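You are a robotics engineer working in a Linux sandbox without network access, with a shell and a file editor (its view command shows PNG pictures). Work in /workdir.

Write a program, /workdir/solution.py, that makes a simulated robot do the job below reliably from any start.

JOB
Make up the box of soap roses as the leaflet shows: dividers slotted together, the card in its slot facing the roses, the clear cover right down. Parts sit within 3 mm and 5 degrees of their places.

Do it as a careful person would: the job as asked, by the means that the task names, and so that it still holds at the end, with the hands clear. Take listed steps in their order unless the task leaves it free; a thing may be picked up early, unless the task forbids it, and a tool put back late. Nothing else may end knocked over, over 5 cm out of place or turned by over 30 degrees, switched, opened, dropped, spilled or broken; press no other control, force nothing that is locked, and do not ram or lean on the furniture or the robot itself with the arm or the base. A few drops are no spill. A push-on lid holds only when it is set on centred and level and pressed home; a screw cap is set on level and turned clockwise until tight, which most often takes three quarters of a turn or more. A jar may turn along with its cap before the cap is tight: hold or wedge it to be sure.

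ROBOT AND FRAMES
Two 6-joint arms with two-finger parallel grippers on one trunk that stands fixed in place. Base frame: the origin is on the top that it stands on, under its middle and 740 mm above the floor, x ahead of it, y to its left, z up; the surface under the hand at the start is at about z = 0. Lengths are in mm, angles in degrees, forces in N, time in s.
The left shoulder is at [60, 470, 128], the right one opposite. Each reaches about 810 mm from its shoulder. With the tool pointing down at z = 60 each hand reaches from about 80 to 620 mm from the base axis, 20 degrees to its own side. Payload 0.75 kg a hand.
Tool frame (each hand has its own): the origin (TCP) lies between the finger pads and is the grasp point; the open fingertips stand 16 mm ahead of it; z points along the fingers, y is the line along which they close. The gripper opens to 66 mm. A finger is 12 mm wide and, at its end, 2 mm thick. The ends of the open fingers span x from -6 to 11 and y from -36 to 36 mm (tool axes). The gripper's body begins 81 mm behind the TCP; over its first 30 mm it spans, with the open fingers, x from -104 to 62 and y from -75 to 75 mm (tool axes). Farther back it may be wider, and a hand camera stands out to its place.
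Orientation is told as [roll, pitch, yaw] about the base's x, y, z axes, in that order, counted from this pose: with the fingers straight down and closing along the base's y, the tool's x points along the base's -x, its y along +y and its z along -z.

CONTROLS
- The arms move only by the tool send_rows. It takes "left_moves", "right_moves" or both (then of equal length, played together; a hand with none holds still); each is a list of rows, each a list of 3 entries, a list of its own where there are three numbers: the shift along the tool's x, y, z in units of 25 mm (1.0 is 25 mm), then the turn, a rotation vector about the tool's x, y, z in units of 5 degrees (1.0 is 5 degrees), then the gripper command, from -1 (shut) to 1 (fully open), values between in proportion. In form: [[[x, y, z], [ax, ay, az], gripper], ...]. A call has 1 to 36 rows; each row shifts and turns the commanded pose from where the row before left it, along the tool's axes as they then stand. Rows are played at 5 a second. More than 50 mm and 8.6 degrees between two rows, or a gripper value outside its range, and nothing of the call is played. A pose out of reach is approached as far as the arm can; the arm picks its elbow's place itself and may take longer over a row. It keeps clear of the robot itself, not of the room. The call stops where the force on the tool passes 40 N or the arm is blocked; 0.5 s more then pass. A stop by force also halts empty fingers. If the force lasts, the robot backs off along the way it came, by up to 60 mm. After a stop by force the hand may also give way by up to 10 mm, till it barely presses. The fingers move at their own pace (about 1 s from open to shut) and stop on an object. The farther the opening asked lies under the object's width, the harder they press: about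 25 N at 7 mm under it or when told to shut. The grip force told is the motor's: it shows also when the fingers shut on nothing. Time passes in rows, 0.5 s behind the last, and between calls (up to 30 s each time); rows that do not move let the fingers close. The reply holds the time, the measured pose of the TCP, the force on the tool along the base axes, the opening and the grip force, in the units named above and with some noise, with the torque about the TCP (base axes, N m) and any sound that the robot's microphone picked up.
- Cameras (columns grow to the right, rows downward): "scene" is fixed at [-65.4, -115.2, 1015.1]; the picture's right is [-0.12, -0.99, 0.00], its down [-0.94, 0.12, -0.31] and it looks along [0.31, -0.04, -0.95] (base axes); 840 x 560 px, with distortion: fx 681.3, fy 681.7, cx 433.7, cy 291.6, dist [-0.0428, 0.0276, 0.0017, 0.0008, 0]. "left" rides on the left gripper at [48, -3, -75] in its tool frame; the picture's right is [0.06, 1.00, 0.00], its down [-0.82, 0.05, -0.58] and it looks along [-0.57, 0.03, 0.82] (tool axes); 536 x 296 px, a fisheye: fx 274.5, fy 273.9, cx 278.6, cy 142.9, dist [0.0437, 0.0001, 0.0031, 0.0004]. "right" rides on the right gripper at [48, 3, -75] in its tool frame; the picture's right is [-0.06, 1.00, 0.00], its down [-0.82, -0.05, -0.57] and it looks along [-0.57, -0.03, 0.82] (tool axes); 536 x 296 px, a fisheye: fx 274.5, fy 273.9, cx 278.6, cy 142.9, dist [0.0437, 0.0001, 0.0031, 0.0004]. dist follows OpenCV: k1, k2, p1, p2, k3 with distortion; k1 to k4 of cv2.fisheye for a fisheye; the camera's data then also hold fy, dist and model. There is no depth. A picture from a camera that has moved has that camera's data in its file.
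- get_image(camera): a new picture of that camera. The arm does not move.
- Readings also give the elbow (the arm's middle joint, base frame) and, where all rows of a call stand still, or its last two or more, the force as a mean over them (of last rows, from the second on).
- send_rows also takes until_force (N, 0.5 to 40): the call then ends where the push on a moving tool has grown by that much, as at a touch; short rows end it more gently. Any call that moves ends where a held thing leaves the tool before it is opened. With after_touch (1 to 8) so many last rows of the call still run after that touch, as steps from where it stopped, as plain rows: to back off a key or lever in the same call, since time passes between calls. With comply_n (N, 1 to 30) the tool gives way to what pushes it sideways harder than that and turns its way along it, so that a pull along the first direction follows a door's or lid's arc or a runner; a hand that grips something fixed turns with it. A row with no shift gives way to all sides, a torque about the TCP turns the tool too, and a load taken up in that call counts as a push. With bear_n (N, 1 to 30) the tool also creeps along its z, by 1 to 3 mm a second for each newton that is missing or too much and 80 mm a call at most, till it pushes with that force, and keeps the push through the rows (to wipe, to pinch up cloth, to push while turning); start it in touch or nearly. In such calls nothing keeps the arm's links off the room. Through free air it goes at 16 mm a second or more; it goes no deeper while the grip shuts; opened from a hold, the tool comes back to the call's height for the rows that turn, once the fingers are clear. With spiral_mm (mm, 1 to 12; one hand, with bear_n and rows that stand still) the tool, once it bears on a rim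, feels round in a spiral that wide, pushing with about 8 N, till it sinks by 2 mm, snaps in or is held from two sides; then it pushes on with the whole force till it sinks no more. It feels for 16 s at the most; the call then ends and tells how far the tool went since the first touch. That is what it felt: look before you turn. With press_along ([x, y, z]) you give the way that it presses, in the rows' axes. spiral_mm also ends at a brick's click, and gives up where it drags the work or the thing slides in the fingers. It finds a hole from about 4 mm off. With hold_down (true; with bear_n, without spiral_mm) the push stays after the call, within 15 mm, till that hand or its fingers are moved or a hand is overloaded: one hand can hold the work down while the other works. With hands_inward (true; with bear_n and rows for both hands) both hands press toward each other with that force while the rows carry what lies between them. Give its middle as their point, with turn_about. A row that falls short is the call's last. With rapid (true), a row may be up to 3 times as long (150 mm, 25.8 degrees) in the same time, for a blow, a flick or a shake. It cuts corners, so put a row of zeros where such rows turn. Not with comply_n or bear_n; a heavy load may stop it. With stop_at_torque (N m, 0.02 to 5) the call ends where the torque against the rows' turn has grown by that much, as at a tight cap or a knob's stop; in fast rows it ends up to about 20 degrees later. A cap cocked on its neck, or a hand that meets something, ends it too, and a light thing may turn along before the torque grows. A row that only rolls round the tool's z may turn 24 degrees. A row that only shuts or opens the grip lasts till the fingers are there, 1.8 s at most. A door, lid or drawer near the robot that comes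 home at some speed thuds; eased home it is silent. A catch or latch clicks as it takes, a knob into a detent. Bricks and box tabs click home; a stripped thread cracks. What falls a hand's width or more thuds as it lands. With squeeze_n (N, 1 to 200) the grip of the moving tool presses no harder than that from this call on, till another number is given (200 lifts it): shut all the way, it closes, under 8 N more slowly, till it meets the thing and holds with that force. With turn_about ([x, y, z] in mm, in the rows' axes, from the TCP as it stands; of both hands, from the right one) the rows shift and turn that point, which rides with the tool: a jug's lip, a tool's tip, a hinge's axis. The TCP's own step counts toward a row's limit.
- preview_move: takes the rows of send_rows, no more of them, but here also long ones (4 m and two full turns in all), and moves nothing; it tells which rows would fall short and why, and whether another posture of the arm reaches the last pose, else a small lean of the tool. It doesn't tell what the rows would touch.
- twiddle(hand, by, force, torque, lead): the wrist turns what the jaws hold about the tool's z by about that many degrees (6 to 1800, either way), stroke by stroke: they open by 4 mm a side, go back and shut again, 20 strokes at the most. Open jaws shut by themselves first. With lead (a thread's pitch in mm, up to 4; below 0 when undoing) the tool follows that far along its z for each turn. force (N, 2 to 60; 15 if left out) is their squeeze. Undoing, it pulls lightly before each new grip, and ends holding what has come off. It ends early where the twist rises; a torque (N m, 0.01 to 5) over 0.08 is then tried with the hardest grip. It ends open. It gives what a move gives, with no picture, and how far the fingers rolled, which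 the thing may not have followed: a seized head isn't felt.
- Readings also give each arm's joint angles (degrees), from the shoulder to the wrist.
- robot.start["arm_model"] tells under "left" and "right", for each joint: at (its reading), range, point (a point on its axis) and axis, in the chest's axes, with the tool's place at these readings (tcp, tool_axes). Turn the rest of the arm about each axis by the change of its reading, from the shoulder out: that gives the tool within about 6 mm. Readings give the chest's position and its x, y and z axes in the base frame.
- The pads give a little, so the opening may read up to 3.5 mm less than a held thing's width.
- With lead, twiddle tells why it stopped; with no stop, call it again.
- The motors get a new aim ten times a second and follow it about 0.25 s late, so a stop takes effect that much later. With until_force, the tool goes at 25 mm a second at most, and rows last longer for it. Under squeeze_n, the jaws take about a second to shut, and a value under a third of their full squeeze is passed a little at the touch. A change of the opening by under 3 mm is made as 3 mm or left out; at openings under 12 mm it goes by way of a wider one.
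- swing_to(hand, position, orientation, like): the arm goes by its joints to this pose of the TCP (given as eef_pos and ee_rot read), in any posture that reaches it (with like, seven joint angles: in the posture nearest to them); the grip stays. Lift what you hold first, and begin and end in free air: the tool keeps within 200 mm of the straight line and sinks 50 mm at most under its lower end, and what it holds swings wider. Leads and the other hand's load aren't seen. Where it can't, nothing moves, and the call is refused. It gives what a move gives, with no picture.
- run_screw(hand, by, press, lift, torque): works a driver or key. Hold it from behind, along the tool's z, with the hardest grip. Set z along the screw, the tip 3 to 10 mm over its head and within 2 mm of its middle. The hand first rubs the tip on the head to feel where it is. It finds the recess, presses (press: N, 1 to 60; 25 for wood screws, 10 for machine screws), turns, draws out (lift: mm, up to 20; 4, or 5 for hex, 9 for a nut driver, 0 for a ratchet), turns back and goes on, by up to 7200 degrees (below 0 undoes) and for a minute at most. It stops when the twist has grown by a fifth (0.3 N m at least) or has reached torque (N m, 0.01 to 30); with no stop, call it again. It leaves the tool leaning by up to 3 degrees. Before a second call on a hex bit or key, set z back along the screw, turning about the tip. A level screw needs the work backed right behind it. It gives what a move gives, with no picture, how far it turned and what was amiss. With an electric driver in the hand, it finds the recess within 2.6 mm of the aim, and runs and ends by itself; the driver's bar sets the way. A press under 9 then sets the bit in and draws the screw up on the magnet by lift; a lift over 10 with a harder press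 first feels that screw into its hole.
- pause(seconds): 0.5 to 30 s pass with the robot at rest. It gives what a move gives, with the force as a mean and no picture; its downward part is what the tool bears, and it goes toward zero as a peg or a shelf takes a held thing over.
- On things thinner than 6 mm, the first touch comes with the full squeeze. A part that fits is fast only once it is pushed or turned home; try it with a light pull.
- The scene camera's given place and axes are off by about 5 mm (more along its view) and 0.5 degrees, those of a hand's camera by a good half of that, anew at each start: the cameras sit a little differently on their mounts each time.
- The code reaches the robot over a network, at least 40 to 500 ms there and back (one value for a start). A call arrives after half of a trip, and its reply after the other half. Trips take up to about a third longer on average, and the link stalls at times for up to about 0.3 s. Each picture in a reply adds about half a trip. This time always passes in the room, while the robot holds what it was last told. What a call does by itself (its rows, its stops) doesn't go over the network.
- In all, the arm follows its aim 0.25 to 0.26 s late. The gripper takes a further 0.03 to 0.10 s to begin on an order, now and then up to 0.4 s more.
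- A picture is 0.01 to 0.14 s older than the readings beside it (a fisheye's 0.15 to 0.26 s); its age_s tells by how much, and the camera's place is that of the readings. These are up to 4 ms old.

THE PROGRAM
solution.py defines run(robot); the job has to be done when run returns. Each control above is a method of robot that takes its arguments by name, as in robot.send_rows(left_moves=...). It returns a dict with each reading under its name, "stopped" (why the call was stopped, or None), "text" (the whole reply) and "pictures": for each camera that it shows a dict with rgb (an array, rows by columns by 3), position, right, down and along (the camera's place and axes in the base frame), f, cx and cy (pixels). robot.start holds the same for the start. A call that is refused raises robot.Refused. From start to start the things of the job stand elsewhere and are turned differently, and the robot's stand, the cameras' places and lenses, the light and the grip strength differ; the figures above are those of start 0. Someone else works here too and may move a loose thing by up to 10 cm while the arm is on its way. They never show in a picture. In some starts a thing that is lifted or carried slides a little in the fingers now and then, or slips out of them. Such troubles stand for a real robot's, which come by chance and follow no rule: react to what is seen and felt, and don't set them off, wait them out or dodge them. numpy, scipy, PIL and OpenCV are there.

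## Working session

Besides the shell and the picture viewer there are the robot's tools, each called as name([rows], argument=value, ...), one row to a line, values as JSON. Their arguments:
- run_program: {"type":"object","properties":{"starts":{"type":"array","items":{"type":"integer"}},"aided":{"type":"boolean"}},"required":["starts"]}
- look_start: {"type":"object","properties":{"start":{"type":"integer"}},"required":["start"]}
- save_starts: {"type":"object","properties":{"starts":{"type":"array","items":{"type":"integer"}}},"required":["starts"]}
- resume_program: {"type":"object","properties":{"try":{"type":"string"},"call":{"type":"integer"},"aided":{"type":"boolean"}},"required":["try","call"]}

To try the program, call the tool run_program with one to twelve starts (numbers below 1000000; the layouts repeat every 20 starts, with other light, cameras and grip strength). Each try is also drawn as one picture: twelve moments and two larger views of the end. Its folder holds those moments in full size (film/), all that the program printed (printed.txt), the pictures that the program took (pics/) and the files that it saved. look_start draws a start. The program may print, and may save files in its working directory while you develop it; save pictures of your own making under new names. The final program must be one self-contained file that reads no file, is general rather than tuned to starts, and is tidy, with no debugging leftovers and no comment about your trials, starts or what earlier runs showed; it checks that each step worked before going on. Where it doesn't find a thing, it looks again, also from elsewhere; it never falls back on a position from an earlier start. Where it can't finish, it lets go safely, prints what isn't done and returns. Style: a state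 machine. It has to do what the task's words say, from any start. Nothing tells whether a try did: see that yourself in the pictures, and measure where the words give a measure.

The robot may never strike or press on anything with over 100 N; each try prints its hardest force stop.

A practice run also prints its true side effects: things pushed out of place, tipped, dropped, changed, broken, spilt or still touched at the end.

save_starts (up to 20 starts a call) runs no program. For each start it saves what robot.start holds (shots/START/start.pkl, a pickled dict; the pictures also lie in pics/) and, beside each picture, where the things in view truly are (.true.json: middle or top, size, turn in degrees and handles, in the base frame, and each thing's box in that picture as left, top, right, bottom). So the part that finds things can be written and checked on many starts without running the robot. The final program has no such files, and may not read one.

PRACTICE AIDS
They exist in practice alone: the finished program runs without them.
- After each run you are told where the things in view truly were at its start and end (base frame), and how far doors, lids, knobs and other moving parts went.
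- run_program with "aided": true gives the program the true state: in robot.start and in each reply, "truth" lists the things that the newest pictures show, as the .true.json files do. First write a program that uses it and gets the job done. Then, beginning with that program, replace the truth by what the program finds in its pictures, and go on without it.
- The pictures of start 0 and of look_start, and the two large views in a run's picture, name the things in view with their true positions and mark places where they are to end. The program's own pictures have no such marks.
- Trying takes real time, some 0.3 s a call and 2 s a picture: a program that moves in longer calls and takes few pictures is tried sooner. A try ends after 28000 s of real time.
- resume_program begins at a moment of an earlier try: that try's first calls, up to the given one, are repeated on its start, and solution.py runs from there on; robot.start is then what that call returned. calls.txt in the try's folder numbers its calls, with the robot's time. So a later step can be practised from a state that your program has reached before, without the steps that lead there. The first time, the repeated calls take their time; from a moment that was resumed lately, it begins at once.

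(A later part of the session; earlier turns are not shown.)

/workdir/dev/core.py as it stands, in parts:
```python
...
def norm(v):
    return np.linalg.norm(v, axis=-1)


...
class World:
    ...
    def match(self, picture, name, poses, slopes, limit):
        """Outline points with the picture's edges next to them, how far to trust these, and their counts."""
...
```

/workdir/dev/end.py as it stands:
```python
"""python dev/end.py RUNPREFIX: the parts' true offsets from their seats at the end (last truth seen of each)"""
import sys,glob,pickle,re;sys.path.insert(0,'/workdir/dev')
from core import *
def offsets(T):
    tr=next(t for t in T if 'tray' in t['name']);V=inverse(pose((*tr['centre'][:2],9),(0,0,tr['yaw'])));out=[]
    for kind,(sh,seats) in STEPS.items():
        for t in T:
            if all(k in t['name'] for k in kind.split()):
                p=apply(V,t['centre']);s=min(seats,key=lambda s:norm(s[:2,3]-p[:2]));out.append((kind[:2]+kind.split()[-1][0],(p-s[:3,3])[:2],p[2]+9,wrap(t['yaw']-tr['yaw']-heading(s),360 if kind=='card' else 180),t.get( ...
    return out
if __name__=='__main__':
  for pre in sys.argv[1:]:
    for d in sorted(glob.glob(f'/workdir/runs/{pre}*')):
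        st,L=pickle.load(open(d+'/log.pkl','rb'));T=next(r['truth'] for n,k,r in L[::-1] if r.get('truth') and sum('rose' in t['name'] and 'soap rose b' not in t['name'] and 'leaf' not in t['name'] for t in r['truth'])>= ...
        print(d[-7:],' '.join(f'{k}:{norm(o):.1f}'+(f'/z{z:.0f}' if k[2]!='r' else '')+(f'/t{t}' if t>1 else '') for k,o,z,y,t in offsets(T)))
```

```bash
cd /workdir && cp solution.py /tmp/solution_032.py && cp -r src /tmp/src_bak11 && ls runs | sed 's/.*start//' | sort -n | uniq | tail -30 | tr '\n' ' '; grep -n "say(\|report(\|#D\|truth\|open(" solution.py | head; cat dev/tally.py; head -c 600 dev/r028.txt
```

```text
304 305 306 307 308 309 310 311 312 313 314 315 316 317 318 319 321 323 329 330 340 343 351 352 355 356 357 358 362 364 """offsets from typed-in end positions: start tray long short short p u p u p u card cover (x,y,z,yaw)"""
import sys;sys.path.insert(0,'/workdir/dev')
from end import *
def report(text):
    for line in text.strip().splitlines():
        st,rest=line.split(':');T=[]
        for it in rest.split(';'):
            w=it.split();name={'T':'gift tray','L':'long divider','S':'short divider','P':'pink soap rose','U':'purple soap rose','C':'message card','V':'clear cover'}[w[0]]
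            T.append(dict(name=name,centre=[float(v) for v in w[1:4]],yaw=float(w[4])))
        O=offsets(T)
        print(st,len(O),' '.join(f'{k}:{norm(o):.1f}'+(f'/{y:.0f}deg' if k[2]!='r' else '') for k,o,z,y,t in O),' WORST %.1f'%max(norm(o) for k,o,z,y,t in O))
if __name__=='__main__':report(open(sys.argv[1]).read())
300: T 300 -167 27 -91; L 298 -167 33 -91; S 298 -136 33 0; S 298 -198 33 -1; P 267 -168 40 120; U 265 -230 39 62; P 329 -230 40 86; U 328 -167 39 44; P 331 -104 40 -27; U 267 -103 39 114; C 365 -167 48 -90; V 301 -168 62 -91
301: T 268 -125 27 41; L 270 -127 33 41; S 294 -106 33 -50; S 246 -147 33 -49; P 203 -143 39 0; U 248 -103 39 0; P 295 -61 39 0; U 242 -192 39 0; P 289 -150 40 0; U 338 -110 39 0; C 226 -76 48 41; V 267 -125 62 -140
302: T 257 -134 27 -104; L 254 -133 33 -104; S 246 -163 33 -14; S 262 -103 33 -14; P 224 -125 40 0; U 208 -186 39 0; P 302 -80 40 0; U 285 -140 39 0; P 270 -2
```

run_program(starts=[400,401,402,403,404,405,406,407,408,409,410,411])

```text
start 400: the program ran to its end; ended at 894 s after 462 calls; force stops 0; side effects: none; picture: runs/032_start400/film.png
truly, at the start (base frame, mm): gift tray middle [296.0, -169.0, 27.0], turned -91.0 degrees; long divider middle [443.0, -170.0, 23.0], turned -91.0 degrees; short divider middle [400.0, -20.0, 23.0], turned -1.0 degrees; short divider middle [401.0, 30.0, 23.0], turned -1.0 degrees; pink soap rose middle [245.0, -18.0, 30.0], turned -91.0 degrees; purple soap rose middle [246.0, 52.0, 29.0], turned -41.0 degrees; pink soap rose middle [247.0, 122.0, 30.0], turned 9.0 degrees; purple soap rose middle [317.0, 121.0, 29.0], turned 59.0 degrees; pink soap rose middle [452.0, 119.0, 30.0], turned 109.0 degrees; purple soap rose middle [385.0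, 120.0, 29.0], turned 159.0 degrees; message card middle [440.0, -385.0, 38.0], turned -91.0 degrees; clear cover middle [304.0, -504.0, 52.0], turned -13.0 degrees; soap rose board middle [338.0, -169.0, 9.0], turned -91.0 degrees; soap rose leaflet middle [598.0, -96.0, 133.0], turned -91.0 degrees; kraft stock box middle [688.0, 204.0, 23.0], turned -88.0 degrees
truly, at the end (base frame, mm): gift tray middle [299.0, -172.0, 27.0], turned -90.0 degrees; long divider middle [296.0, -172.0, 33.0], turned -90.0 degrees; short divider middle [295.0, -140.0, 33.0], turned 0.0 degrees; short divider middle [296.0, -203.0, 33.0], turned 0.0 degrees; pink soap rose middle [265.0, -171.0, 40.0], turned 44.0 degrees; purple soap rose middle [264.0, -235.0, 39.0], turned -11.0 degrees; pink soap rose middle [328.0, -236.0, 40.0], turned 85.0 degrees; purple soap rose middle [326.0, -170.0, 39.0], turned -46.0 degrees; pink soap rose middle [327.0, -110.0, 40.0], turned -27.0 degrees; purple soap rose middle [264.0, -109.0, 39.0], turned 114.0 degrees; message card middle [364.0, -173.0, 48.0], turned -90.0 degrees; clear cover middle [299.0, -173.0, 62.0], turned -90.0 degrees; soap rose board middle [338.0, -169.0, 9.0], turned -91.0 degrees
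The box is made up.

start 401: the program ran to its end; ended at 1302 s after 591 calls; force stops 0; side effects: none; picture: runs/032_start401/film.png
truly, at the start (base frame, mm): gift tray middle [267.0, -125.0, 27.0], turned 40.0 degrees; long divider middle [450.0, -85.0, 23.0], turned -92.0 degrees; short divider middle [410.0, 66.0, 23.0], turned -2.0 degrees; short divider middle [412.0, 116.0, 23.0], turned -2.0 degrees; pink soap rose middle [255.0, 72.0, 30.0], turned -92.0 degrees; purple soap rose middle [258.0, 141.0, 29.0], turned -42.0 degrees; pink soap rose middle [260.0, 211.0, 30.0], turned 8.0 degrees; purple soap rose middle [330.0, 209.0, 29.0], turned 58.0 degrees; pink soap rose middle [465.0, 204.0, 30.0], turned 108.0 degrees; purple soap rose middle [398.0, 207.0, 29.0], turned 158.0 degrees; message card middle [441.0, -300.0, 38.0], turned -92.0 degrees; clear cover middle [298.0, -368.0, 52.0], turned 180.0 degrees; soap rose board middle [345.0, -82.0, 9.0], turned -92.0 degrees; soap rose leaflet middle [613.0, -53.0, 133.0], turned -89.0 degrees
truly, at the end (base frame, mm): gift tray middle [268.0, -127.0, 27.0], turned 41.0 degrees; long divider middle [270.0, -130.0, 33.0], turned 41.0 degrees; short divider middle [294.0, -109.0, 33.0], turned -49.0 degrees; short divider middle [246.0, -150.0, 33.0], turned -49.0 degrees; pink soap rose middle [202.0, -146.0, 39.0], turned -144.0 degrees; purple soap rose middle [250.0, -106.0, 39.0], turned 59.0 degrees; pink soap rose middle [298.0, -64.0, 39.0], turned -79.0 degrees; purple soap rose middle [245.0, -194.0, 39.0], turned -127.0 degrees; pink soap rose middle [290.0, -154.0, 40.0], turned -165.0 degrees; purple soap rose middle [339.0, -113.0, 39.0], turned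 154.0 degrees; message card middle [226.0, -80.0, 48.0], turned 41.0 degrees; clear cover middle [268.0, -126.0, 62.0], turned -139.0 degrees; soap rose board middle [345.0, -81.0, 9.0], turned -92.0 degrees
The box is made up.

start 402: the program ran to its end; ended at 1001 s after 507 calls; force stops 0; side effects: none; picture: runs/032_start402/film.png
truly, at the start (base frame, mm): gift tray middle [257.0, -134.0, 27.0], turned -104.0 degrees; long divider middle [410.0, -117.0, 23.0], turned -89.0 degrees; short divider middle [363.0, 33.0, 23.0], turned 1.0 degrees; short divider middle [362.0, 83.0, 23.0], turned 1.0 degrees; pink soap rose middle [208.0, 31.0, 30.0], turned -89.0 degrees; purple soap rose middle [207.0, 101.0, 29.0], turned -39.0 degrees; pink soap rose middle [206.0, 171.0, 30.0], turned 11.0 degrees; purple soap rose middle [276.0, 172.0, 29.0], turned 61.0 degrees; pink soap rose middle [411.0, 173.0, 30.0], turned 111.0 degrees; purple soap rose middle [344.0, 172.0, 29.0], turned 161.0 degrees; message card middle [411.0, -332.0, 38.0], turned -89.0 degrees; clear cover middle [299.0, -431.0, 52.0], turned -54.0 degrees; soap rose board middle [305.0, -118.0, 9.0], turned -89.0 degrees; soap rose leaflet middle [570.0, -116.0, 133.0], turned -88.0 degrees; kraft stock box middle [638.0, 254.0, 23.0], turned -88.0 degrees
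truly, at the end (base frame, mm): gift tray middle [260.0, -132.0, 27.0], turned -104.0 degrees; long divider middle [257.0, -131.0, 33.0], turned -104.0 degrees; short divider middle [250.0, -162.0, 33.0], turned -14.0 degrees; short divider middle [265.0, -101.0, 33.0], turned -14.0 degrees; pink soap rose middle [273.0, -200.0, 40.0], turned -146.0 degrees; purple soap rose middle [211.0, -185.0, 39.0], turned -172.0 degrees; pink soap rose middle [304.0, -77.0, 40.0], turned -47.0 degrees; purple soap rose middle [288.0, -138.0, 39.0], turned 7.0 degrees; pink soap rose middle [227.0, -123.0, 40.0], turned -41.0 degrees; purple soap rose middle [242.0, -62.0, 39.0], turned 104.0 degrees; message card middle [324.0, -147.0, 48.0], turned -104.0 degrees; clear cover middle [261.0, -132.0, 62.0], turned -104.0 degrees; soap rose board middle [304.0, -118.0, 9.0], turned -89.0 degrees
The box is made up.

start 403: the program ran to its end; ended at 1011 s after 513 calls; force stops 0; side effects: none; picture: runs/032_start403/film.png
truly, at the start (base frame, mm): gift tray middle [278.0, -33.0, 27.0], turned -98.0 degrees; long divider middle [424.0, -53.0, 23.0], turned -98.0 degrees; short divider middle [400.0, 101.0, 23.0], turned -8.0 degrees; short divider middle [407.0, 151.0, 23.0], turned -8.0 degrees; pink soap rose middle [247.0, 123.0, 30.0], turned -98.0 degrees; purple soap rose middle [256.0, 192.0, 29.0], turned -48.0 degrees; pink soap rose middle [266.0, 262.0, 30.0], turned 2.0 degrees; purple soap rose middle [336.0, 252.0, 29.0], turned 52.0 degrees; pink soap rose middle [469.0, 233.0, 30.0], turned 102.0 degrees; purple soap rose middle [403.0, 242.0, 29.0], turned 152.0 degrees; message card middle [393.0, -266.0, 38.0], turned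 -98.0 degrees; clear cover middle [240.0, -287.0, 52.0], turned 78.0 degrees; soap rose board middle [320.0, -39.0, 9.0], turned -98.0 degrees; soap rose leaflet middle [620.0, -38.0, 133.0], turned -88.0 degrees; kraft stock box middle [688.0, 304.0, 23.0], turned -88.0 degrees
truly, at the end (base frame, mm): gift tray middle [287.0, -31.0, 27.0], turned -97.0 degrees; long divider middle [284.0, -31.0, 33.0], turned -97.0 degrees; short divider middle [281.0, -62.0, 33.0], turned -7.0 degrees; short divider middle [288.0, 0.0, 33.0], turned 173.0 degrees; pink soap rose middle [309.0, -95.0, 40.0], turned -34.0 degrees; purple soap rose middle [317.0, -35.0, 39.0], turned 94.0 degrees; pink soap rose middle [323.0, 28.0, 40.0], turned 46.0 degrees; purple soap rose middle [261.0, 36.0, 39.0], turned 86.0 degrees; pink soap rose middle [253.0, -27.0, 40.0], turned 144.0 degrees; purple soap rose middle [244.0, -89.0, 39.0], turned 99.0 degrees; message card middle [352.0, -39.0, 48.0], turned -97.0 degrees; clear cover middle [288.0, -31.0, 62.0], turned 83.0 degrees
The box is made up.

start 404: the program ran to its end; ended at 1083 s after 493 calls; force stops 0; side effects: none; picture: runs/032_start404/film.png
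truly, at the start (base frame, mm): gift tray middle [315.0, -148.0, 27.0], turned -88.0 degrees; long divider middle [462.0, -142.0, 23.0], turned -88.0 degrees; short divider middle [411.0, 6.0, 23.0], turned 2.0 degrees; short divider middle [409.0, 56.0, 23.0], turned 2.0 degrees; pink soap rose middle [256.0, 0.0, 30.0], turned -88.0 degrees; purple soap rose middle [254.0, 70.0, 29.0], turned -38.0 degrees; pink soap rose middle [251.0, 140.0, 30.0], turned 12.0 degrees; purple soap rose middle [321.0, 143.0, 29.0], turned 62.0 degrees; pink soap rose middle [456.0, 148.0, 30.0], turned 112.0 degrees; purple soap rose middle [389.0, 145.0, 29.0], turned 162.0 degrees; message card middle [468.0, -357.0, 38.0], turned -88.0 degrees; clear cover middle [313.0, -443.0, 51.0], turned -21.0 degrees; soap rose board middle [357.0, -146.0, 9.0], turned -88.0 degrees; soap rose leaflet middle [621.0, -178.0, 133.0], turned -91.0 degrees
truly, at the end (base frame, mm): gift tray middle [314.0, -148.0, 27.0], turned -88.0 degrees; long divider middle [311.0, -148.0, 33.0], turned 92.0 degrees; short divider middle [310.0, -117.0, 33.0], turned 2.0 degrees; short divider middle [312.0, -179.0, 33.0], turned 2.0 degrees; pink soap rose middle [341.0, -82.0, 40.0], turned 46.0 degrees; purple soap rose middle [282.0, -213.0, 39.0], turned -32.0 degrees; pink soap rose middle [344.0, -209.0, 40.0], turned 70.0 degrees; purple soap rose middle [344.0, -148.0, 39.0], turned 70.0 degrees; pink soap rose middle [278.0, -149.0, 40.0], turned 68.0 degrees; purple soap rose middle [278.0, -85.0, 39.0], turned 119.0 degrees; message card middle [378.0, -145.0, 48.0], turned -88.0 degrees; clear cover middle [313.0, -148.0, 62.0], turned -88.0 degrees; soap rose board middle [356.0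, -147.0, 9.0], turned -88.0 degrees
The box is made up.

start 405: the program ran to its end; ended at 1166 s after 576 calls; force stops 0; side effects: none; picture: runs/032_start405/film.png
truly, at the start (base frame, mm): gift tray middle [305.0, -169.0, 27.0], turned -90.0 degrees; long divider middle [452.0, -170.0, 23.0], turned -90.0 degrees; short divider middle [407.0, -20.0, 23.0], turned 0.0 degrees; short divider middle [407.0, 30.0, 23.0], turned 0.0 degrees; pink soap rose middle [252.0, -19.0, 30.0], turned -90.0 degrees; purple soap rose middle [253.0, 51.0, 29.0], turned -40.0 degrees; pink soap rose middle [253.0, 121.0, 30.0], turned 10.0 degrees; purple soap rose middle [323.0, 121.0, 29.0], turned 60.0 degrees; pink soap rose middle [458.0, 120.0, 30.0], turned 110.0 degrees; purple soap rose middle [391.0, 120.0, 29.0], turned 160.0 degrees; message card middle [449.0, -385.0, 38.0], turned -90.0 degrees; clear cover middle [314.0, -458.0, 52.0], turned -178.0 degrees; soap rose board middle [347.0, -170.0, 9.0], turned -90.0 degrees; soap rose leaflet middle [600.0, -178.0, 133.0], turned -90.0 degrees; kraft stock box middle [688.0, 204.0, 23.0], turned -88.0 degrees; kraft stock box middle [688.0, 296.0, 23.0], turned -94.0 degrees
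truly, at the end (base frame, mm): gift tray middle [305.0, -168.0, 27.0], turned -90.0 degrees; long divider middle [303.0, -168.0, 33.0], turned 90.0 degrees; short divider middle [303.0, -137.0, 33.0], turned 0.0 degrees; short divider middle [303.0, -200.0, 33.0], turned 0.0 degrees; pink soap rose middle [271.0, -168.0, 40.0], turned 13.0 degrees; purple soap rose middle [334.0, -169.0, 39.0], turned -87.0 degrees; pink soap rose middle [336.0, -232.0, 40.0], turned 179.0 degrees; purple soap rose middle [270.0, -232.0, 39.0], turned 44.0 degrees; pink soap rose middle [334.0, -105.0, 40.0], turned -28.0 degrees; purple soap rose middle [271.0, -105.0, 39.0], turned 117.0 degrees; message card middle [371.0, -169.0, 48.0], turned -90.0 degrees; clear cover middle [305.0, -170.0, 62.0], turned 90.0 degrees; soap rose board middle [346.0, -170.0, 9.0], turned -90.0 degrees
The box is made up.

start 406: the program ran to its end; ended at 894 s after 468 calls; force stops 0; side effects: none; picture: runs/032_start406/film.png
truly, at the start (base frame, mm): gift tray middle [301.0, -167.0, 27.0], turned -91.0 degrees; long divider middle [448.0, -169.0, 23.0], turned -91.0 degrees; short divider middle [405.0, -19.0, 23.0], turned -1.0 degrees; short divider middle [406.0, 31.0, 23.0], turned -1.0 degrees; pink soap rose middle [250.0, -16.0, 30.0], turned -91.0 degrees; purple soap rose middle [251.0, 54.0, 29.0], turned -41.0 degrees; pink soap rose middle [252.0, 124.0, 30.0], turned 9.0 degrees; purple soap rose middle [322.0, 123.0, 29.0], turned 59.0 degrees; pink soap rose middle [457.0, 121.0, 30.0], turned 109.0 degrees; purple soap rose middle [390.0, 122.0, 29.0], turned 159.0 degrees; message card middle [444.0, -384.0, 38.0], turned -91.0 degrees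; clear cover middle [261.0, -397.0, 52.0], turned 99.0 degrees; soap rose board middle [343.0, -168.0, 9.0], turned -91.0 degrees; soap rose leaflet middle [622.0, -92.0, 133.0], turned -91.0 degrees; kraft stock box middle [688.0, 204.0, 23.0], turned -88.0 degrees
truly, at the end (base frame, mm): gift tray middle [304.0, -165.0, 27.0], turned -91.0 degrees; long divider middle [301.0, -165.0, 33.0], turned 89.0 degrees; short divider middle [302.0, -133.0, 33.0], turned -1.0 degrees; short divider middle [301.0, -196.0, 33.0], turned -1.0 degrees; pink soap rose middle [270.0, -164.0, 40.0], turned 44.0 degrees; purple soap rose middle [270.0, -228.0, 39.0], turned -92.0 degrees; pink soap rose middle [332.0, -228.0, 40.0], turned 67.0 degrees; purple soap rose middle [332.0, -165.0, 39.0], turned -47.0 degrees; pink soap rose middle [334.0, -102.0, 40.0], turned 64.0 degrees; purple soap rose middle [270.0, -101.0, 39.0], turned 113.0 degrees; message card middle [369.0, -166.0, 48.0], turned -91.0 degrees; clear cover middle [305.0, -165.0, 62.0], turned -91.0 degrees; soap rose board middle [343.0, -168.0, 9.0], turned -91.0 degrees
The box is made up.

start 407: the program ran to its end; ended at 856 s after 452 calls; force stops 0; side effects: none; picture: runs/032_start407/film.png
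truly, at the start (base frame, mm): gift tray middle [310.0, -162.0, 27.0], turned -89.0 degrees; long divider middle [457.0, -159.0, 23.0], turned -89.0 degrees; short divider middle [408.0, -10.0, 23.0], turned 1.0 degrees; short divider middle [407.0, 40.0, 23.0], turned 1.0 degrees; pink soap rose middle [253.0, -13.0, 30.0], turned -89.0 degrees; purple soap rose middle [252.0, 57.0, 29.0], turned -39.0 degrees; pink soap rose middle [250.0, 127.0, 30.0], turned 11.0 degrees; purple soap rose middle [320.0, 128.0, 29.0], turned 61.0 degrees; pink soap rose middle [455.0, 131.0, 30.0], turned 111.0 degrees; purple soap rose middle [388.0, 130.0, 29.0], turned 161.0 degrees; message card middle [460.0, -374.0, 38.0], turned -89.0 degrees; clear cover middle [332.0, -396.0, 52.0], turned 1.0 degrees; soap rose board middle [352.0, -161.0, 9.0], turned -89.0 degrees; soap rose leaflet middle [622.0, -161.0, 133.0], turned -90.0 degrees; kraft stock box middle [688.0, 204.0, 23.0], turned -88.0 degrees; kraft stock box middle [688.0, 296.0, 23.0], turned -94.0 degrees
truly, at the end (base frame, mm): gift tray middle [312.0, -161.0, 27.0], turned -88.0 degrees; long divider middle [309.0, -161.0, 33.0], turned 92.0 degrees; short divider middle [309.0, -129.0, 33.0], turned 2.0 degrees; short divider middle [311.0, -192.0, 33.0], turned 2.0 degrees; pink soap rose middle [278.0, -162.0, 40.0], turned 49.0 degrees; purple soap rose middle [281.0, -225.0, 39.0], turned -6.0 degrees; pink soap rose middle [344.0, -223.0, 40.0], turned 91.0 degrees; purple soap rose middle [342.0, -159.0, 39.0], turned -42.0 degrees; pink soap rose middle [340.0, -97.0, 40.0], turned 66.0 degrees; purple soap rose middle [277.0, -98.0, 39.0], turned 119.0 degrees; message card middle [378.0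, -158.0, 48.0], turned -88.0 degrees; clear cover middle [313.0, -161.0, 62.0], turned -88.0 degrees; soap rose board middle [352.0, -161.0, 9.0], turned -89.0 degrees
The box is made up.

start 408: the program ran to its end; ended at 1086 s after 486 calls; force stops 0; side effects: none; picture: runs/032_start408/film.png
truly, at the start (base frame, mm): gift tray middle [222.0, -41.0, 27.0], turned -171.0 degrees; long divider middle [396.0, -44.0, 23.0], turned -91.0 degrees; short divider middle [353.0, 107.0, 23.0], turned -1.0 degrees; short divider middle [354.0, 157.0, 23.0], turned -1.0 degrees; pink soap rose middle [198.0, 109.0, 30.0], turned -91.0 degrees; purple soap rose middle [199.0, 179.0, 29.0], turned -41.0 degrees; pink soap rose middle [201.0, 249.0, 30.0], turned 9.0 degrees; purple soap rose middle [271.0, 248.0, 29.0], turned 59.0 degrees; pink soap rose middle [406.0, 246.0, 30.0], turned 109.0 degrees; purple soap rose middle [339.0, 247.0, 29.0], turned 159.0 degrees; message card middle [392.0, -258.0, 38.0], turned -91.0 degrees; clear cover middle [208.0, -290.0, 52.0], turned -5.0 degrees; kraft stock box middle [638.0, 396.0, 23.0], turned -94.0 degrees; kraft stock box middle [638.0, 304.0, 23.0], turned -88.0 degrees; soap rose leaflet middle [560.0, -80.0, 133.0], turned -92.0 degrees; kraft stock box middle [638.0, 488.0, 23.0], turned -87.0 degrees
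truly, at the end (base frame, mm): gift tray middle [222.0, -41.0, 27.0], turned -171.0 degrees; long divider middle [222.0, -38.0, 33.0], turned -171.0 degrees; short divider middle [190.0, -43.0, 33.0], turned -81.0 degrees; short divider middle [252.0, -33.0, 33.0], turned -81.0 degrees; pink soap rose middle [288.0, -59.0, 40.0], turned -20.0 degrees; purple soap rose middle [226.0, -71.0, 39.0], turned 26.0 degrees; pink soap rose middle [215.0, -7.0, 40.0], turned -116.0 degrees; purple soap rose middle [276.0, 3.0, 39.0], turned 26.0 degrees; pink soap rose middle [164.0, -79.0, 39.0], turned 74.0 degrees; purple soap rose middle [153.0, -16.0, 39.0], turned 37.0 degrees; message card middle [232.0, -105.0, 48.0], turned -172.0 degrees; clear cover middle [222.0, -41.0, 62.0], turned 8.0 degrees
The box is made up.

start 409: the program ran to its end; ended at 1059 s after 518 calls; force stops 0; side effects: none; picture: runs/032_start409/film.png
truly, at the start (base frame, mm): gift tray middle [317.0, -156.0, 27.0], turned -88.0 degrees; long divider middle [464.0, -151.0, 23.0], turned -88.0 degrees; short divider middle [414.0, -2.0, 23.0], turned 2.0 degrees; short divider middle [413.0, 48.0, 23.0], turned 2.0 degrees; pink soap rose middle [260.0, -7.0, 30.0], turned -88.0 degrees; purple soap rose middle [257.0, 62.0, 29.0], turned -38.0 degrees; pink soap rose middle [255.0, 132.0, 30.0], turned 12.0 degrees; purple soap rose middle [325.0, 135.0, 29.0], turned 62.0 degrees; pink soap rose middle [460.0, 139.0, 30.0], turned 112.0 degrees; purple soap rose middle [393.0, 137.0, 29.0], turned 162.0 degrees; message card middle [470.0, -366.0, 38.0], turned -88.0 degrees; clear cover middle [308.0, -395.0, 52.0], turned -175.0 degrees; soap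 rose board middle [359.0, -154.0, 9.0], turned -88.0 degrees; soap rose leaflet middle [620.0, -150.0, 133.0], turned -90.0 degrees; kraft stock box middle [688.0, 204.0, 23.0], turned -88.0 degrees; kraft stock box middle [688.0, 296.0, 23.0], turned -94.0 degrees
truly, at the end (base frame, mm): gift tray middle [319.0, -154.0, 27.0], turned -88.0 degrees; long divider middle [316.0, -154.0, 33.0], turned 92.0 degrees; short divider middle [316.0, -123.0, 33.0], turned 2.0 degrees; short divider middle [317.0, -185.0, 33.0], turned 2.0 degrees; pink soap rose middle [285.0, -155.0, 40.0], turned 48.0 degrees; purple soap rose middle [349.0, -153.0, 39.0], turned 21.0 degrees; pink soap rose middle [351.0, -217.0, 40.0], turned 72.0 degrees; purple soap rose middle [287.0, -218.0, 39.0], turned 22.0 degrees; pink soap rose middle [346.0, -91.0, 40.0], turned 62.0 degrees; purple soap rose middle [282.0, -93.0, 39.0], turned 99.0 degrees; message card middle [383.0, -152.0, 48.0], turned -88.0 degrees; clear cover middle [320.0, -154.0, 62.0], turned 92.0 degrees; soap rose board middle [359.0, -155.0, 9.0], turned -88.0 degrees
The box is made up.

start 410: the program ran to its end; ended at 1159 s after 511 calls; force stops 0; side effects: none; picture: runs/032_start410/film.png
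truly, at the start (base frame, mm): gift tray middle [273.0, -123.0, 27.0], turned -19.0 degrees; long divider middle [448.0, -75.0, 23.0], turned -90.0 degrees; short divider middle [402.0, 75.0, 23.0], turned 0.0 degrees; short divider middle [402.0, 125.0, 23.0], turned 0.0 degrees; pink soap rose middle [247.0, 75.0, 30.0], turned -90.0 degrees; purple soap rose middle [247.0, 145.0, 29.0], turned -40.0 degrees; pink soap rose middle [247.0, 215.0, 30.0], turned 10.0 degrees; purple soap rose middle [317.0, 215.0, 29.0], turned 60.0 degrees; pink soap rose middle [452.0, 215.0, 30.0], turned 110.0 degrees; purple soap rose middle [385.0, 215.0, 29.0], turned 160.0 degrees; message card middle [446.0, -290.0, 38.0], turned -90.0 degrees; clear cover middle [298.0, -361.0, 52.0], turned -177.0 degrees; soap rose board middle [343.0, -75.0, 9.0], turned -90.0 degrees; soap rose leaflet middle [611.0, -36.0, 133.0], turned -89.0 degrees; kraft stock box middle [688.0, 304.0, 23.0], turned -88.0 degrees; kraft stock box middle [688.0, 396.0, 23.0], turned -94.0 degrees
truly, at the end (base frame, mm): gift tray middle [272.0, -124.0, 27.0], turned -18.0 degrees; long divider middle [271.0, -127.0, 33.0], turned -18.0 degrees; short divider middle [241.0, -117.0, 33.0], turned -108.0 degrees; short divider middle [301.0, -137.0, 33.0], turned -108.0 degrees; pink soap rose middle [262.0, -157.0, 40.0], turned 161.0 degrees; purple soap rose middle [281.0, -97.0, 39.0], turned 3.0 degrees; pink soap rose middle [221.0, -77.0, 39.0], turned -55.0 degrees; purple soap rose middle [202.0, -137.0, 39.0], turned 177.0 degrees; pink soap rose middle [340.0, -117.0, 40.0], turned -49.0 degrees; purple soap rose middle [321.0, -177.0, 39.0], turned -172.0 degrees; message card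 middle [292.0, -63.0, 48.0], turned -19.0 degrees; clear cover middle [273.0, -124.0, 62.0], turned 162.0 degrees; soap rose board middle [342.0, -75.0, 9.0], turned -90.0 degrees
The box is made up.

start 411: the program ran to its end; ended at 1099 s after 523 calls; force stops 0; side effects: none; picture: runs/032_start411/film.png
truly, at the start (base frame, mm): gift tray middle [311.0, -246.0, 27.0], turned -4.0 degrees; long divider middle [457.0, -147.0, 23.0], turned -90.0 degrees; short divider middle [412.0, 3.0, 23.0], turned 0.0 degrees; short divider middle [412.0, 53.0, 23.0], turned 0.0 degrees; pink soap rose middle [257.0, 3.0, 30.0], turned -90.0 degrees; purple soap rose middle [257.0, 73.0, 29.0], turned -40.0 degrees; pink soap rose middle [257.0, 143.0, 30.0], turned 10.0 degrees; purple soap rose middle [327.0, 143.0, 29.0], turned 60.0 degrees; pink soap rose middle [462.0, 143.0, 30.0], turned 110.0 degrees; purple soap rose middle [395.0, 143.0, 29.0], turned 160.0 degrees; message card middle [456.0, -362.0, 38.0], turned -90.0 degrees; clear cover middle [316.0, -451.0, 52.0], turned 171.0 degrees; soap rose board middle [352.0, -147.0, 9.0], turned -90.0 degrees; soap rose leaflet middle [606.0, -143.0, 133.0], turned -91.0 degrees; kraft stock box middle [688.0, 204.0, 23.0], turned -88.0 degrees; kraft stock box middle [688.0, 296.0, 23.0], turned -94.0 degrees
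truly, at the end (base frame, mm): gift tray middle [315.0, -242.0, 27.0], turned -4.0 degrees; long divider middle [314.0, -245.0, 33.0], turned 176.0 degrees; short divider middle [283.0, -242.0, 33.0], turned 86.0 degrees; short divider middle [346.0, -247.0, 33.0], turned -94.0 degrees; pink soap rose middle [254.0, -209.0, 40.0], turned 44.0 degrees; purple soap rose middle [250.0, -272.0, 39.0], turned -75.0 degrees; pink soap rose middle [379.0, -217.0, 40.0], turned 53.0 degrees; purple soap rose middle [317.0, -213.0, 39.0], turned -2.0 degrees; pink soap rose middle [313.0, -277.0, 40.0], turned -29.0 degrees; purple soap rose middle [376.0, -281.0, 39.0], turned -158.0 degrees; message card middle [320.0, -178.0, 48.0], turned -5.0 degrees; clear cover middle [315.0, -242.0, 62.0], turned 176.0 degrees; soap rose board middle [352.0, -147.0, 9.0], turned -90.0 degrees
The box is made up.
```

```bash
cd /workdir && export OMP_NUM_THREADS=1 && cat > dev/r032.txt <<'EOF'
400: T 299 -172 27 -90; L 296 -172 33 -90; S 295 -140 33 0; S 296 -203 33 0; P 265 -171 40 0; U 264 -235 39 0; P 328 -236 40 0; U 326 -170 39 0; P 327 -110 40 0; U 264 -109 39 0; C 364 -173 48 -90; V 299 -173 62 -90
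401: T 268 -127 27 41; L 270 -130 33 41; S 294 -109 33 -49; S 246 -150 33 -49; P 202 -146 39 0; U 250 -106 39 0; P 298 -64 39 0; U 245 -194 39 0; P 290 -154 40 0; U 339 -113 39 0; C 226 -80 48 41; V 268 -126 62 -139
402: T 260 -132 27 -104; L 257 -131 33 -104; S 250 -162 33 -14; S 265 -101 33 -14; P 273 -200 40 0; U 211 -185 39 0; P 304 -77 40 0; U 288 -138 39 0; P 227 -123 40 0; U 242 -62 39 0; C 324 -147 48 -104; V 261 -132 62 -104
403: T 287 -31 27 -97; L 284 -31 33 -97; S 281 -62 33 -7; S 288 0 33 173; P 309 -95 40 0; U 317 -35 39 0; P 323 28 40 0; U 261 36 39 0; P 253 -27 40 0; U 244 -89 39 0; C 352 -39 48 -97; V 288 -31 62 83
404: T 314 -148 27 -88; L 311 -148 33 92; S 310 -117 33 2; S 312 -179 33 2; P 341 -82 40 0; U 282 -213 39 0; P 344 -209 40 0; U 344 -148 39 0; P 278 -149 40 0; U 278 -85 39 0; C 378 -145 48 -88; V 313 -148 62 -88
405: T 305 -168 27 -90; L 303 -168 33 90; S 303 -137 33 0; S 303 -200 33 0; P 271 -168 40 0; U 334 -169 39 0; P 336 -232 40 0; U 270 -232 39 0; P 334 -105 40 0; U 271 -105 39 0; C 371 -169 48 -90; V 305 -170 62 90
406: T 304 -165 27 -91; L 301 -165 33 89; S 302 -133 33 -1; S 301 -196 33 -1; P 270 -164 40 0; U 270 -228 39 0; P 332 -228 40 0; U 332 -165 39 0; P 334 -102 40 0; U 270 -101 39 0; C 369 -166 48 -91; V 305 -165 62 -91
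407: T 312 -161 27 -88; L 309 -161 33 92; S 309 -129 33 2; S 311 -192 33 2; P 278 -162 40 0; U 281 -225 39 0; P 344 -223 40 0; U 342 -159 39 0; P 340 -97 40 0; U 277 -98 39 0; C 378 -158 48 -88; V 313 -161 62 -88
408: T 222 -41 27 -171; L 222 -38 33 -171; S 190 -43 33 -81; S 252 -33 33 -81; P 288 -59 40 0; U 226 -71 39 0; P 215 -7 40 0; U 276 3 39 0; P 164 -79 39 0; U 153 -16 39 0; C 232 -105 48 -172; V 222 -41 62 8
409: T 319 -154 27 -88; L 316 -154 33 92; S 316 -123 33 2; S 317 -185 33 2; P 285 -155 40 0; U 349 -153 39 0; P 351 -217 40 0; U 287 -218 39 0; P 346 -91 40 0; U 282 -93 39 0; C 383 -152 48 -88; V 320 -154 62 92
410: T 272 -124 27 -18; L 271 -127 33 -18; S 241 -117 33 -108; S 301 -137 33 -108; P 262 -157 40 0; U 281 -97 39 0; P 221 -77 39 0; U 202 -137 39 0; P 340 -117 40 0; U 321 -177 39 0; C 292 -63 48 -19; V 273 -124 62 162
411: T 315 -242 27 -4; L 314 -245 33 176; S 283 -242 33 86; S 346 -247 33 -94; P 254 -209 40 0; U 250 -272 39 0; P 379 -217 40 0; U 317 -213 39 0; P 313 -277 40 0; U 376 -281 39 0; C 320 -178 48 -5; V 315 -242 62 176
EOF
python dev/tally.py dev/r032.txt; cat dev/end.py; ls runs/032_start400; head -5 runs/032_start400/calls.txt | cut -c1-300
```

```text
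400 11 lod:0.0/0deg shd:1.1/0deg shd:0.5/0deg cac:1.4/0deg pir:1.4 pir:1.0 pir:1.4 pur:0.0 pur:2.8 pur:0.0 coc:1.0/0deg  WORST 2.8
401 11 lod:0.7/0deg shd:0.5/0deg shd:0.2/0deg cac:1.3/0deg pir:0.7 pir:1.5 pir:1.1 pur:1.4 pur:1.8 pur:1.0 coc:1.0/0deg  WORST 1.8
402 11 lod:0.3/0deg shd:0.6/0deg shd:0.4/0deg cac:2.0/0deg pir:0.2 pir:1.1 pir:1.1 pur:0.4 pur:1.0 pur:0.8 coc:1.0/0deg  WORST 2.0
403 11 lod:0.4/0deg shd:0.8/0deg shd:0.6/0deg cac:1.5/0deg pir:2.2 pir:0.5 pir:0.8 pur:1.3 pur:1.1 pur:0.6 coc:1.0/0deg  WORST 2.2
404 11 lod:0.1/0deg shd:0.4/0deg shd:0.6/0deg cac:0.8/0deg pir:2.0 pir:1.5 pir:1.0 pur:1.1 pur:1.4 pur:1.7 coc:1.0/0deg  WORST 2.0
405 11 lod:1.0/0deg shd:1.1/0deg shd:1.1/0deg cac:2.2/0deg pir:1.0 pir:2.2 pir:0.0 pur:1.0 pur:1.0 pur:1.0 coc:2.0/0deg  WORST 2.2
406 11 lod:0.1/0deg shd:0.6/0deg shd:0.7/0deg cac:1.0/0deg pir:1.1 pir:0.5 pir:0.5 pur:2.2 pur:1.1 pur:0.4 coc:1.0/0deg  WORST 2.2
407 11 lod:0.1/0deg shd:1.3/0deg shd:1.1/0deg cac:2.2/0deg pir:1.0 pir:0.8 pir:1.2 pur:1.8 pur:1.4 pur:2.5 coc:1.0/0deg  WORST 2.5
408 11 lod:0.5/0deg shd:0.4/0deg shd:0.7/0deg cac:0.8/-1deg pir:1.1 pir:1.6 pir:0.6 pur:1.5 pur:2.8 pur:1.3 coc:0.0/-1deg  WORST 2.8
409 11 lod:0.1/0deg shd:1.2/0deg shd:0.6/0deg cac:0.2/0deg pir:1.0 pir:1.3 pir:1.0 pur:1.0 pur:0.8 pur:0.8 coc:1.0/0deg  WORST 1.3
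410 11 lod:0.2/0deg shd:0.2/0deg shd:0.4/0deg cac:0.3/-1deg pir:0.9 pir:0.1 pir:1.4 pur:0.6 pur:1.1 pur:0.3 coc:1.0/0deg  WORST 1.4
411 11 lod:0.8/0deg shd:0.9/0deg shd:0.3/0deg cac:0.6/-1deg pir:0.4 pir:1.0 pir:0.4 pur:0.6 pur:0.1 pur:0.7 coc:0.0/0deg  WORST 1.0
"""python dev/end.py RUNPREFIX: the parts' true offsets from their seats at the end (last truth seen of each)"""
import sys,glob,pickle,re;sys.path.insert(0,'/workdir/dev')
from core import *
def offsets(T):
    tr=next(t for t in T if 'tray' in t['name']);V=inverse(pose((*tr['centre'][:2],9),(0,0,tr['yaw'])));out=[]
    for kind,(sh,seats) in STEPS.items():
        for t in T:
            if all(k in t['name'] for k in kind.split()):
                p=apply(V,t['centre']);s=min(seats,key=lambda s:norm(s[:2,3]-p[:2]));out.append((kind[:2]+kind.split()[-1][0],(p-s[:3,3])[:2],p[2]+9,wrap(t['yaw']-tr['yaw']-heading(s),360 if kind=='card' else 180),t.get('tilt',0)))
    return out
if __name__=='__main__':
  for pre in sys.argv[1:]:
    for d in sorted(glob.glob(f'/workdir/runs/{pre}*')):
        st,L=pickle.load(open(d+'/log.pkl','rb'));T=next(r['truth'] for n,k,r in L[::-1] if r.get('truth') and sum('rose' in t['name'] and 'soap rose b' not in t['name'] and 'leaf' not in t['name'] for t in r['truth'])>=6)
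        print(d[-7:],' '.join(f'{k}:{norm(o):.1f}'+(f'/z{z:.0f}' if k[2]!='r' else '')+(f'/t{t}' if t>1 else '') for k,o,z,y,t in offsets(T)))
calls.txt
film
film.png
pics
printed.txt
solution.py
1 0.1 s get_image
2 4.9 s send_rows
3 5.0 s get_image
4 8.6 s send_rows
5 8.7 s get_image
```

View /workdir/runs/032_start400/film.png

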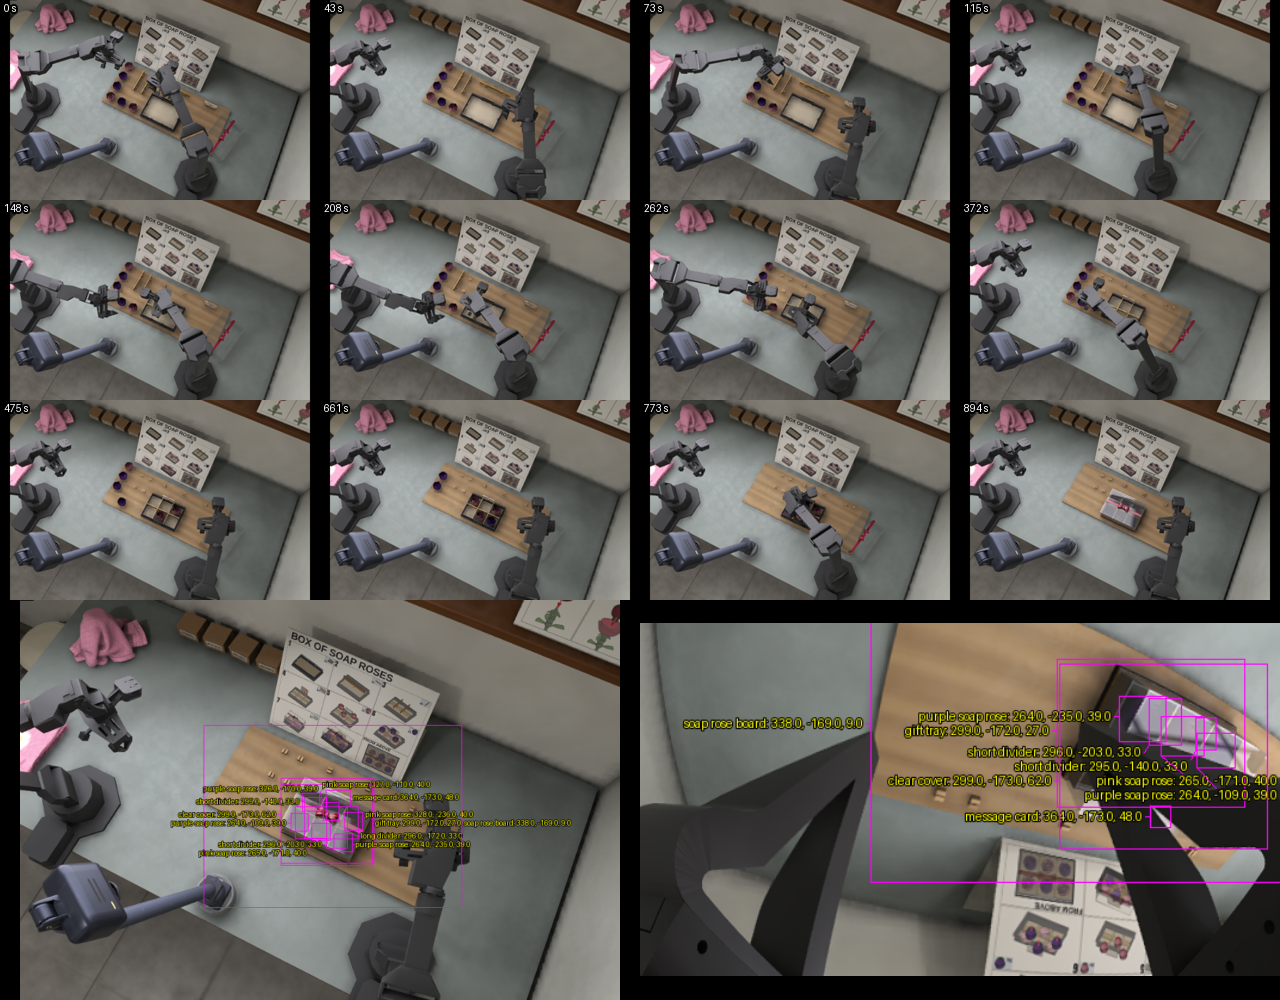

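```bash
cd /workdir && export OMP_NUM_THREADS=1 && cat > dev/t62.py <<'EOF'
"""last review of each rose: measured against true offsets"""
import glob,re,sys,numpy as np
seats=np.array([(c*63,-3+r*32) for c in(-1,0,1) for r in(-1,1)]);R=[];A=[]
for pre in sys.argv[1:]:
  for d in sorted(glob.glob(f'/workdir/runs/{pre}*/debug.txt')):
    last={}
    for line in open(d):
        if m:=re.match(r'\[(\d+)\] review (p\w+ rose \d) \[(.*?)\].*?true \[(.*?)\] (-?\d+)',line):
            e=np.array(m[3].split(),float)[:2];t=np.array(m[4].split(),float)[:2];s=seats[np.linalg.norm(seats-e,axis=1).argmin()]
            last[m[2]]=(d.split('/')[-2],m[2],e-s,t-s,s,int(m[5]));A.append(last[m[2]])
    R+=last.values()
E=np.array([r[2] for r in R]);T=np.array([r[3] for r in R]);n=lambda v:np.linalg.norm(v,axis=-1)
print(len(R),len(A),'measured sd',E.std(0),'true sd',T.std(0),'mean',T.mean(0),'resid sd',(T-E).std(0),(T-E).mean(0),'cov',(E*T).mean(0))
print('true pct',np.percentile(n(T),[50,90,97,99,100]),'meas pct',np.percentile(n(E),[50,75,90,97,100]))
for c in('pink','purple'):
    k=np.array([c in r[1] for r in R]);print(c,(T-E)[k].std(0),T[k].std(0),E[k].std(0))
    D=(T-E)[k];y=np.radians([r[5] for r in R])[k];z=(D[:,0]+1j*D[:,1])*np.exp(-1j*y);print('  in the rose frame',z.mean().round(2),z.std()/np.sqrt(k.sum()))
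for s in seats:
    k=np.array([(r[4]==s).all() for r in R]);print(s,'true',T[k].mean(0).round(2),'resid',(T-E)[k].mean(0).round(2))
for r in sorted(R,key=lambda r:-n(r[3]))[:12]:print(r[0],r[1],r[2].round(1),r[3].round(1),r[4])
EOF
python dev/t62.py 025 026 027 029 031
```

```text
228 342 measured sd [0.74219806 0.71908788] true sd [0.91862954 0.91685038] mean [0.02149123 0.05657895] resid sd [0.72984604 0.66402929] [0.08377193 0.03421053] cov [0.42969298 0.45964912]
true pct [1.06301458 1.8199752  2.34258888 2.52536893 6.32455532] meas pct [0.92195445 1.21655251 1.53422887 1.75306562 2.02484567]
pink [0.52314836 0.61303678] [0.82642753 0.88686119] [0.70549224 0.76500533]
  in the rose frame (0.07-0.02j) 0.07591023549185978
purple [0.88946028 0.7111931 ] [0.99621823 0.94531779] [0.77216504 0.66982171]
  in the rose frame (0.19+0.06j) 0.10524808319509746
[-63 -35] true [0.15 0.21] resid [0.52 0.27]
[-63  29] true [ 0.27 -0.16] resid [ 0.14 -0.01]
[  0 -35] true [0.02 0.26] resid [0.08 0.34]
[ 0 29] true [-0.02 -0.29] resid [ 0.   -0.37]
[ 63 -35] true [-0.31  0.18] resid [-0.32  0.17]
[63 29] true [0.02 0.14] resid [ 0.08 -0.19]
029_start319 purple rose 2 [ 0.4 -1.6] [-6.  2.] [ 63 -35]
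027_start233 purple rose 1 [ 1.3 -0.8] [ 1.9 -2.1] [ 0 29]
029_start330 purple rose 3 [ 0.2 -1.2] [-0.4 -2.5] [ 63 -35]
031_start314 purple rose 1 [-0.4 -1.4] [-1.  -2.3] [-63 -35]
027_start223 purple rose 2 [0.8 0.2] [2.1 1.2] [-63 -35]
029_start323 pink rose 1 [-1.1 -0.3] [-2.4 -0.3] [63 29]
029_start318 pink rose 1 [-0.5  1.1] [-0.6  2.3] [63 29]
026_start211 pink rose 3 [-1.1 -0.5] [-2.3 -0.4] [  0 -35]
031_start351 purple rose 1 [ 1.  -0.3] [2.2 0.7] [-63 -35]
027_start225 pink rose 1 [0.9 1.1] [2. 1.] [63 29]
029_start318 pink rose 2 [0.9 1.5] [1.3 1.8] [-63  29]
029_start315 purple rose 3 [ 0.6 -0.2] [ 2.2 -0.1] [-63 -35]
```

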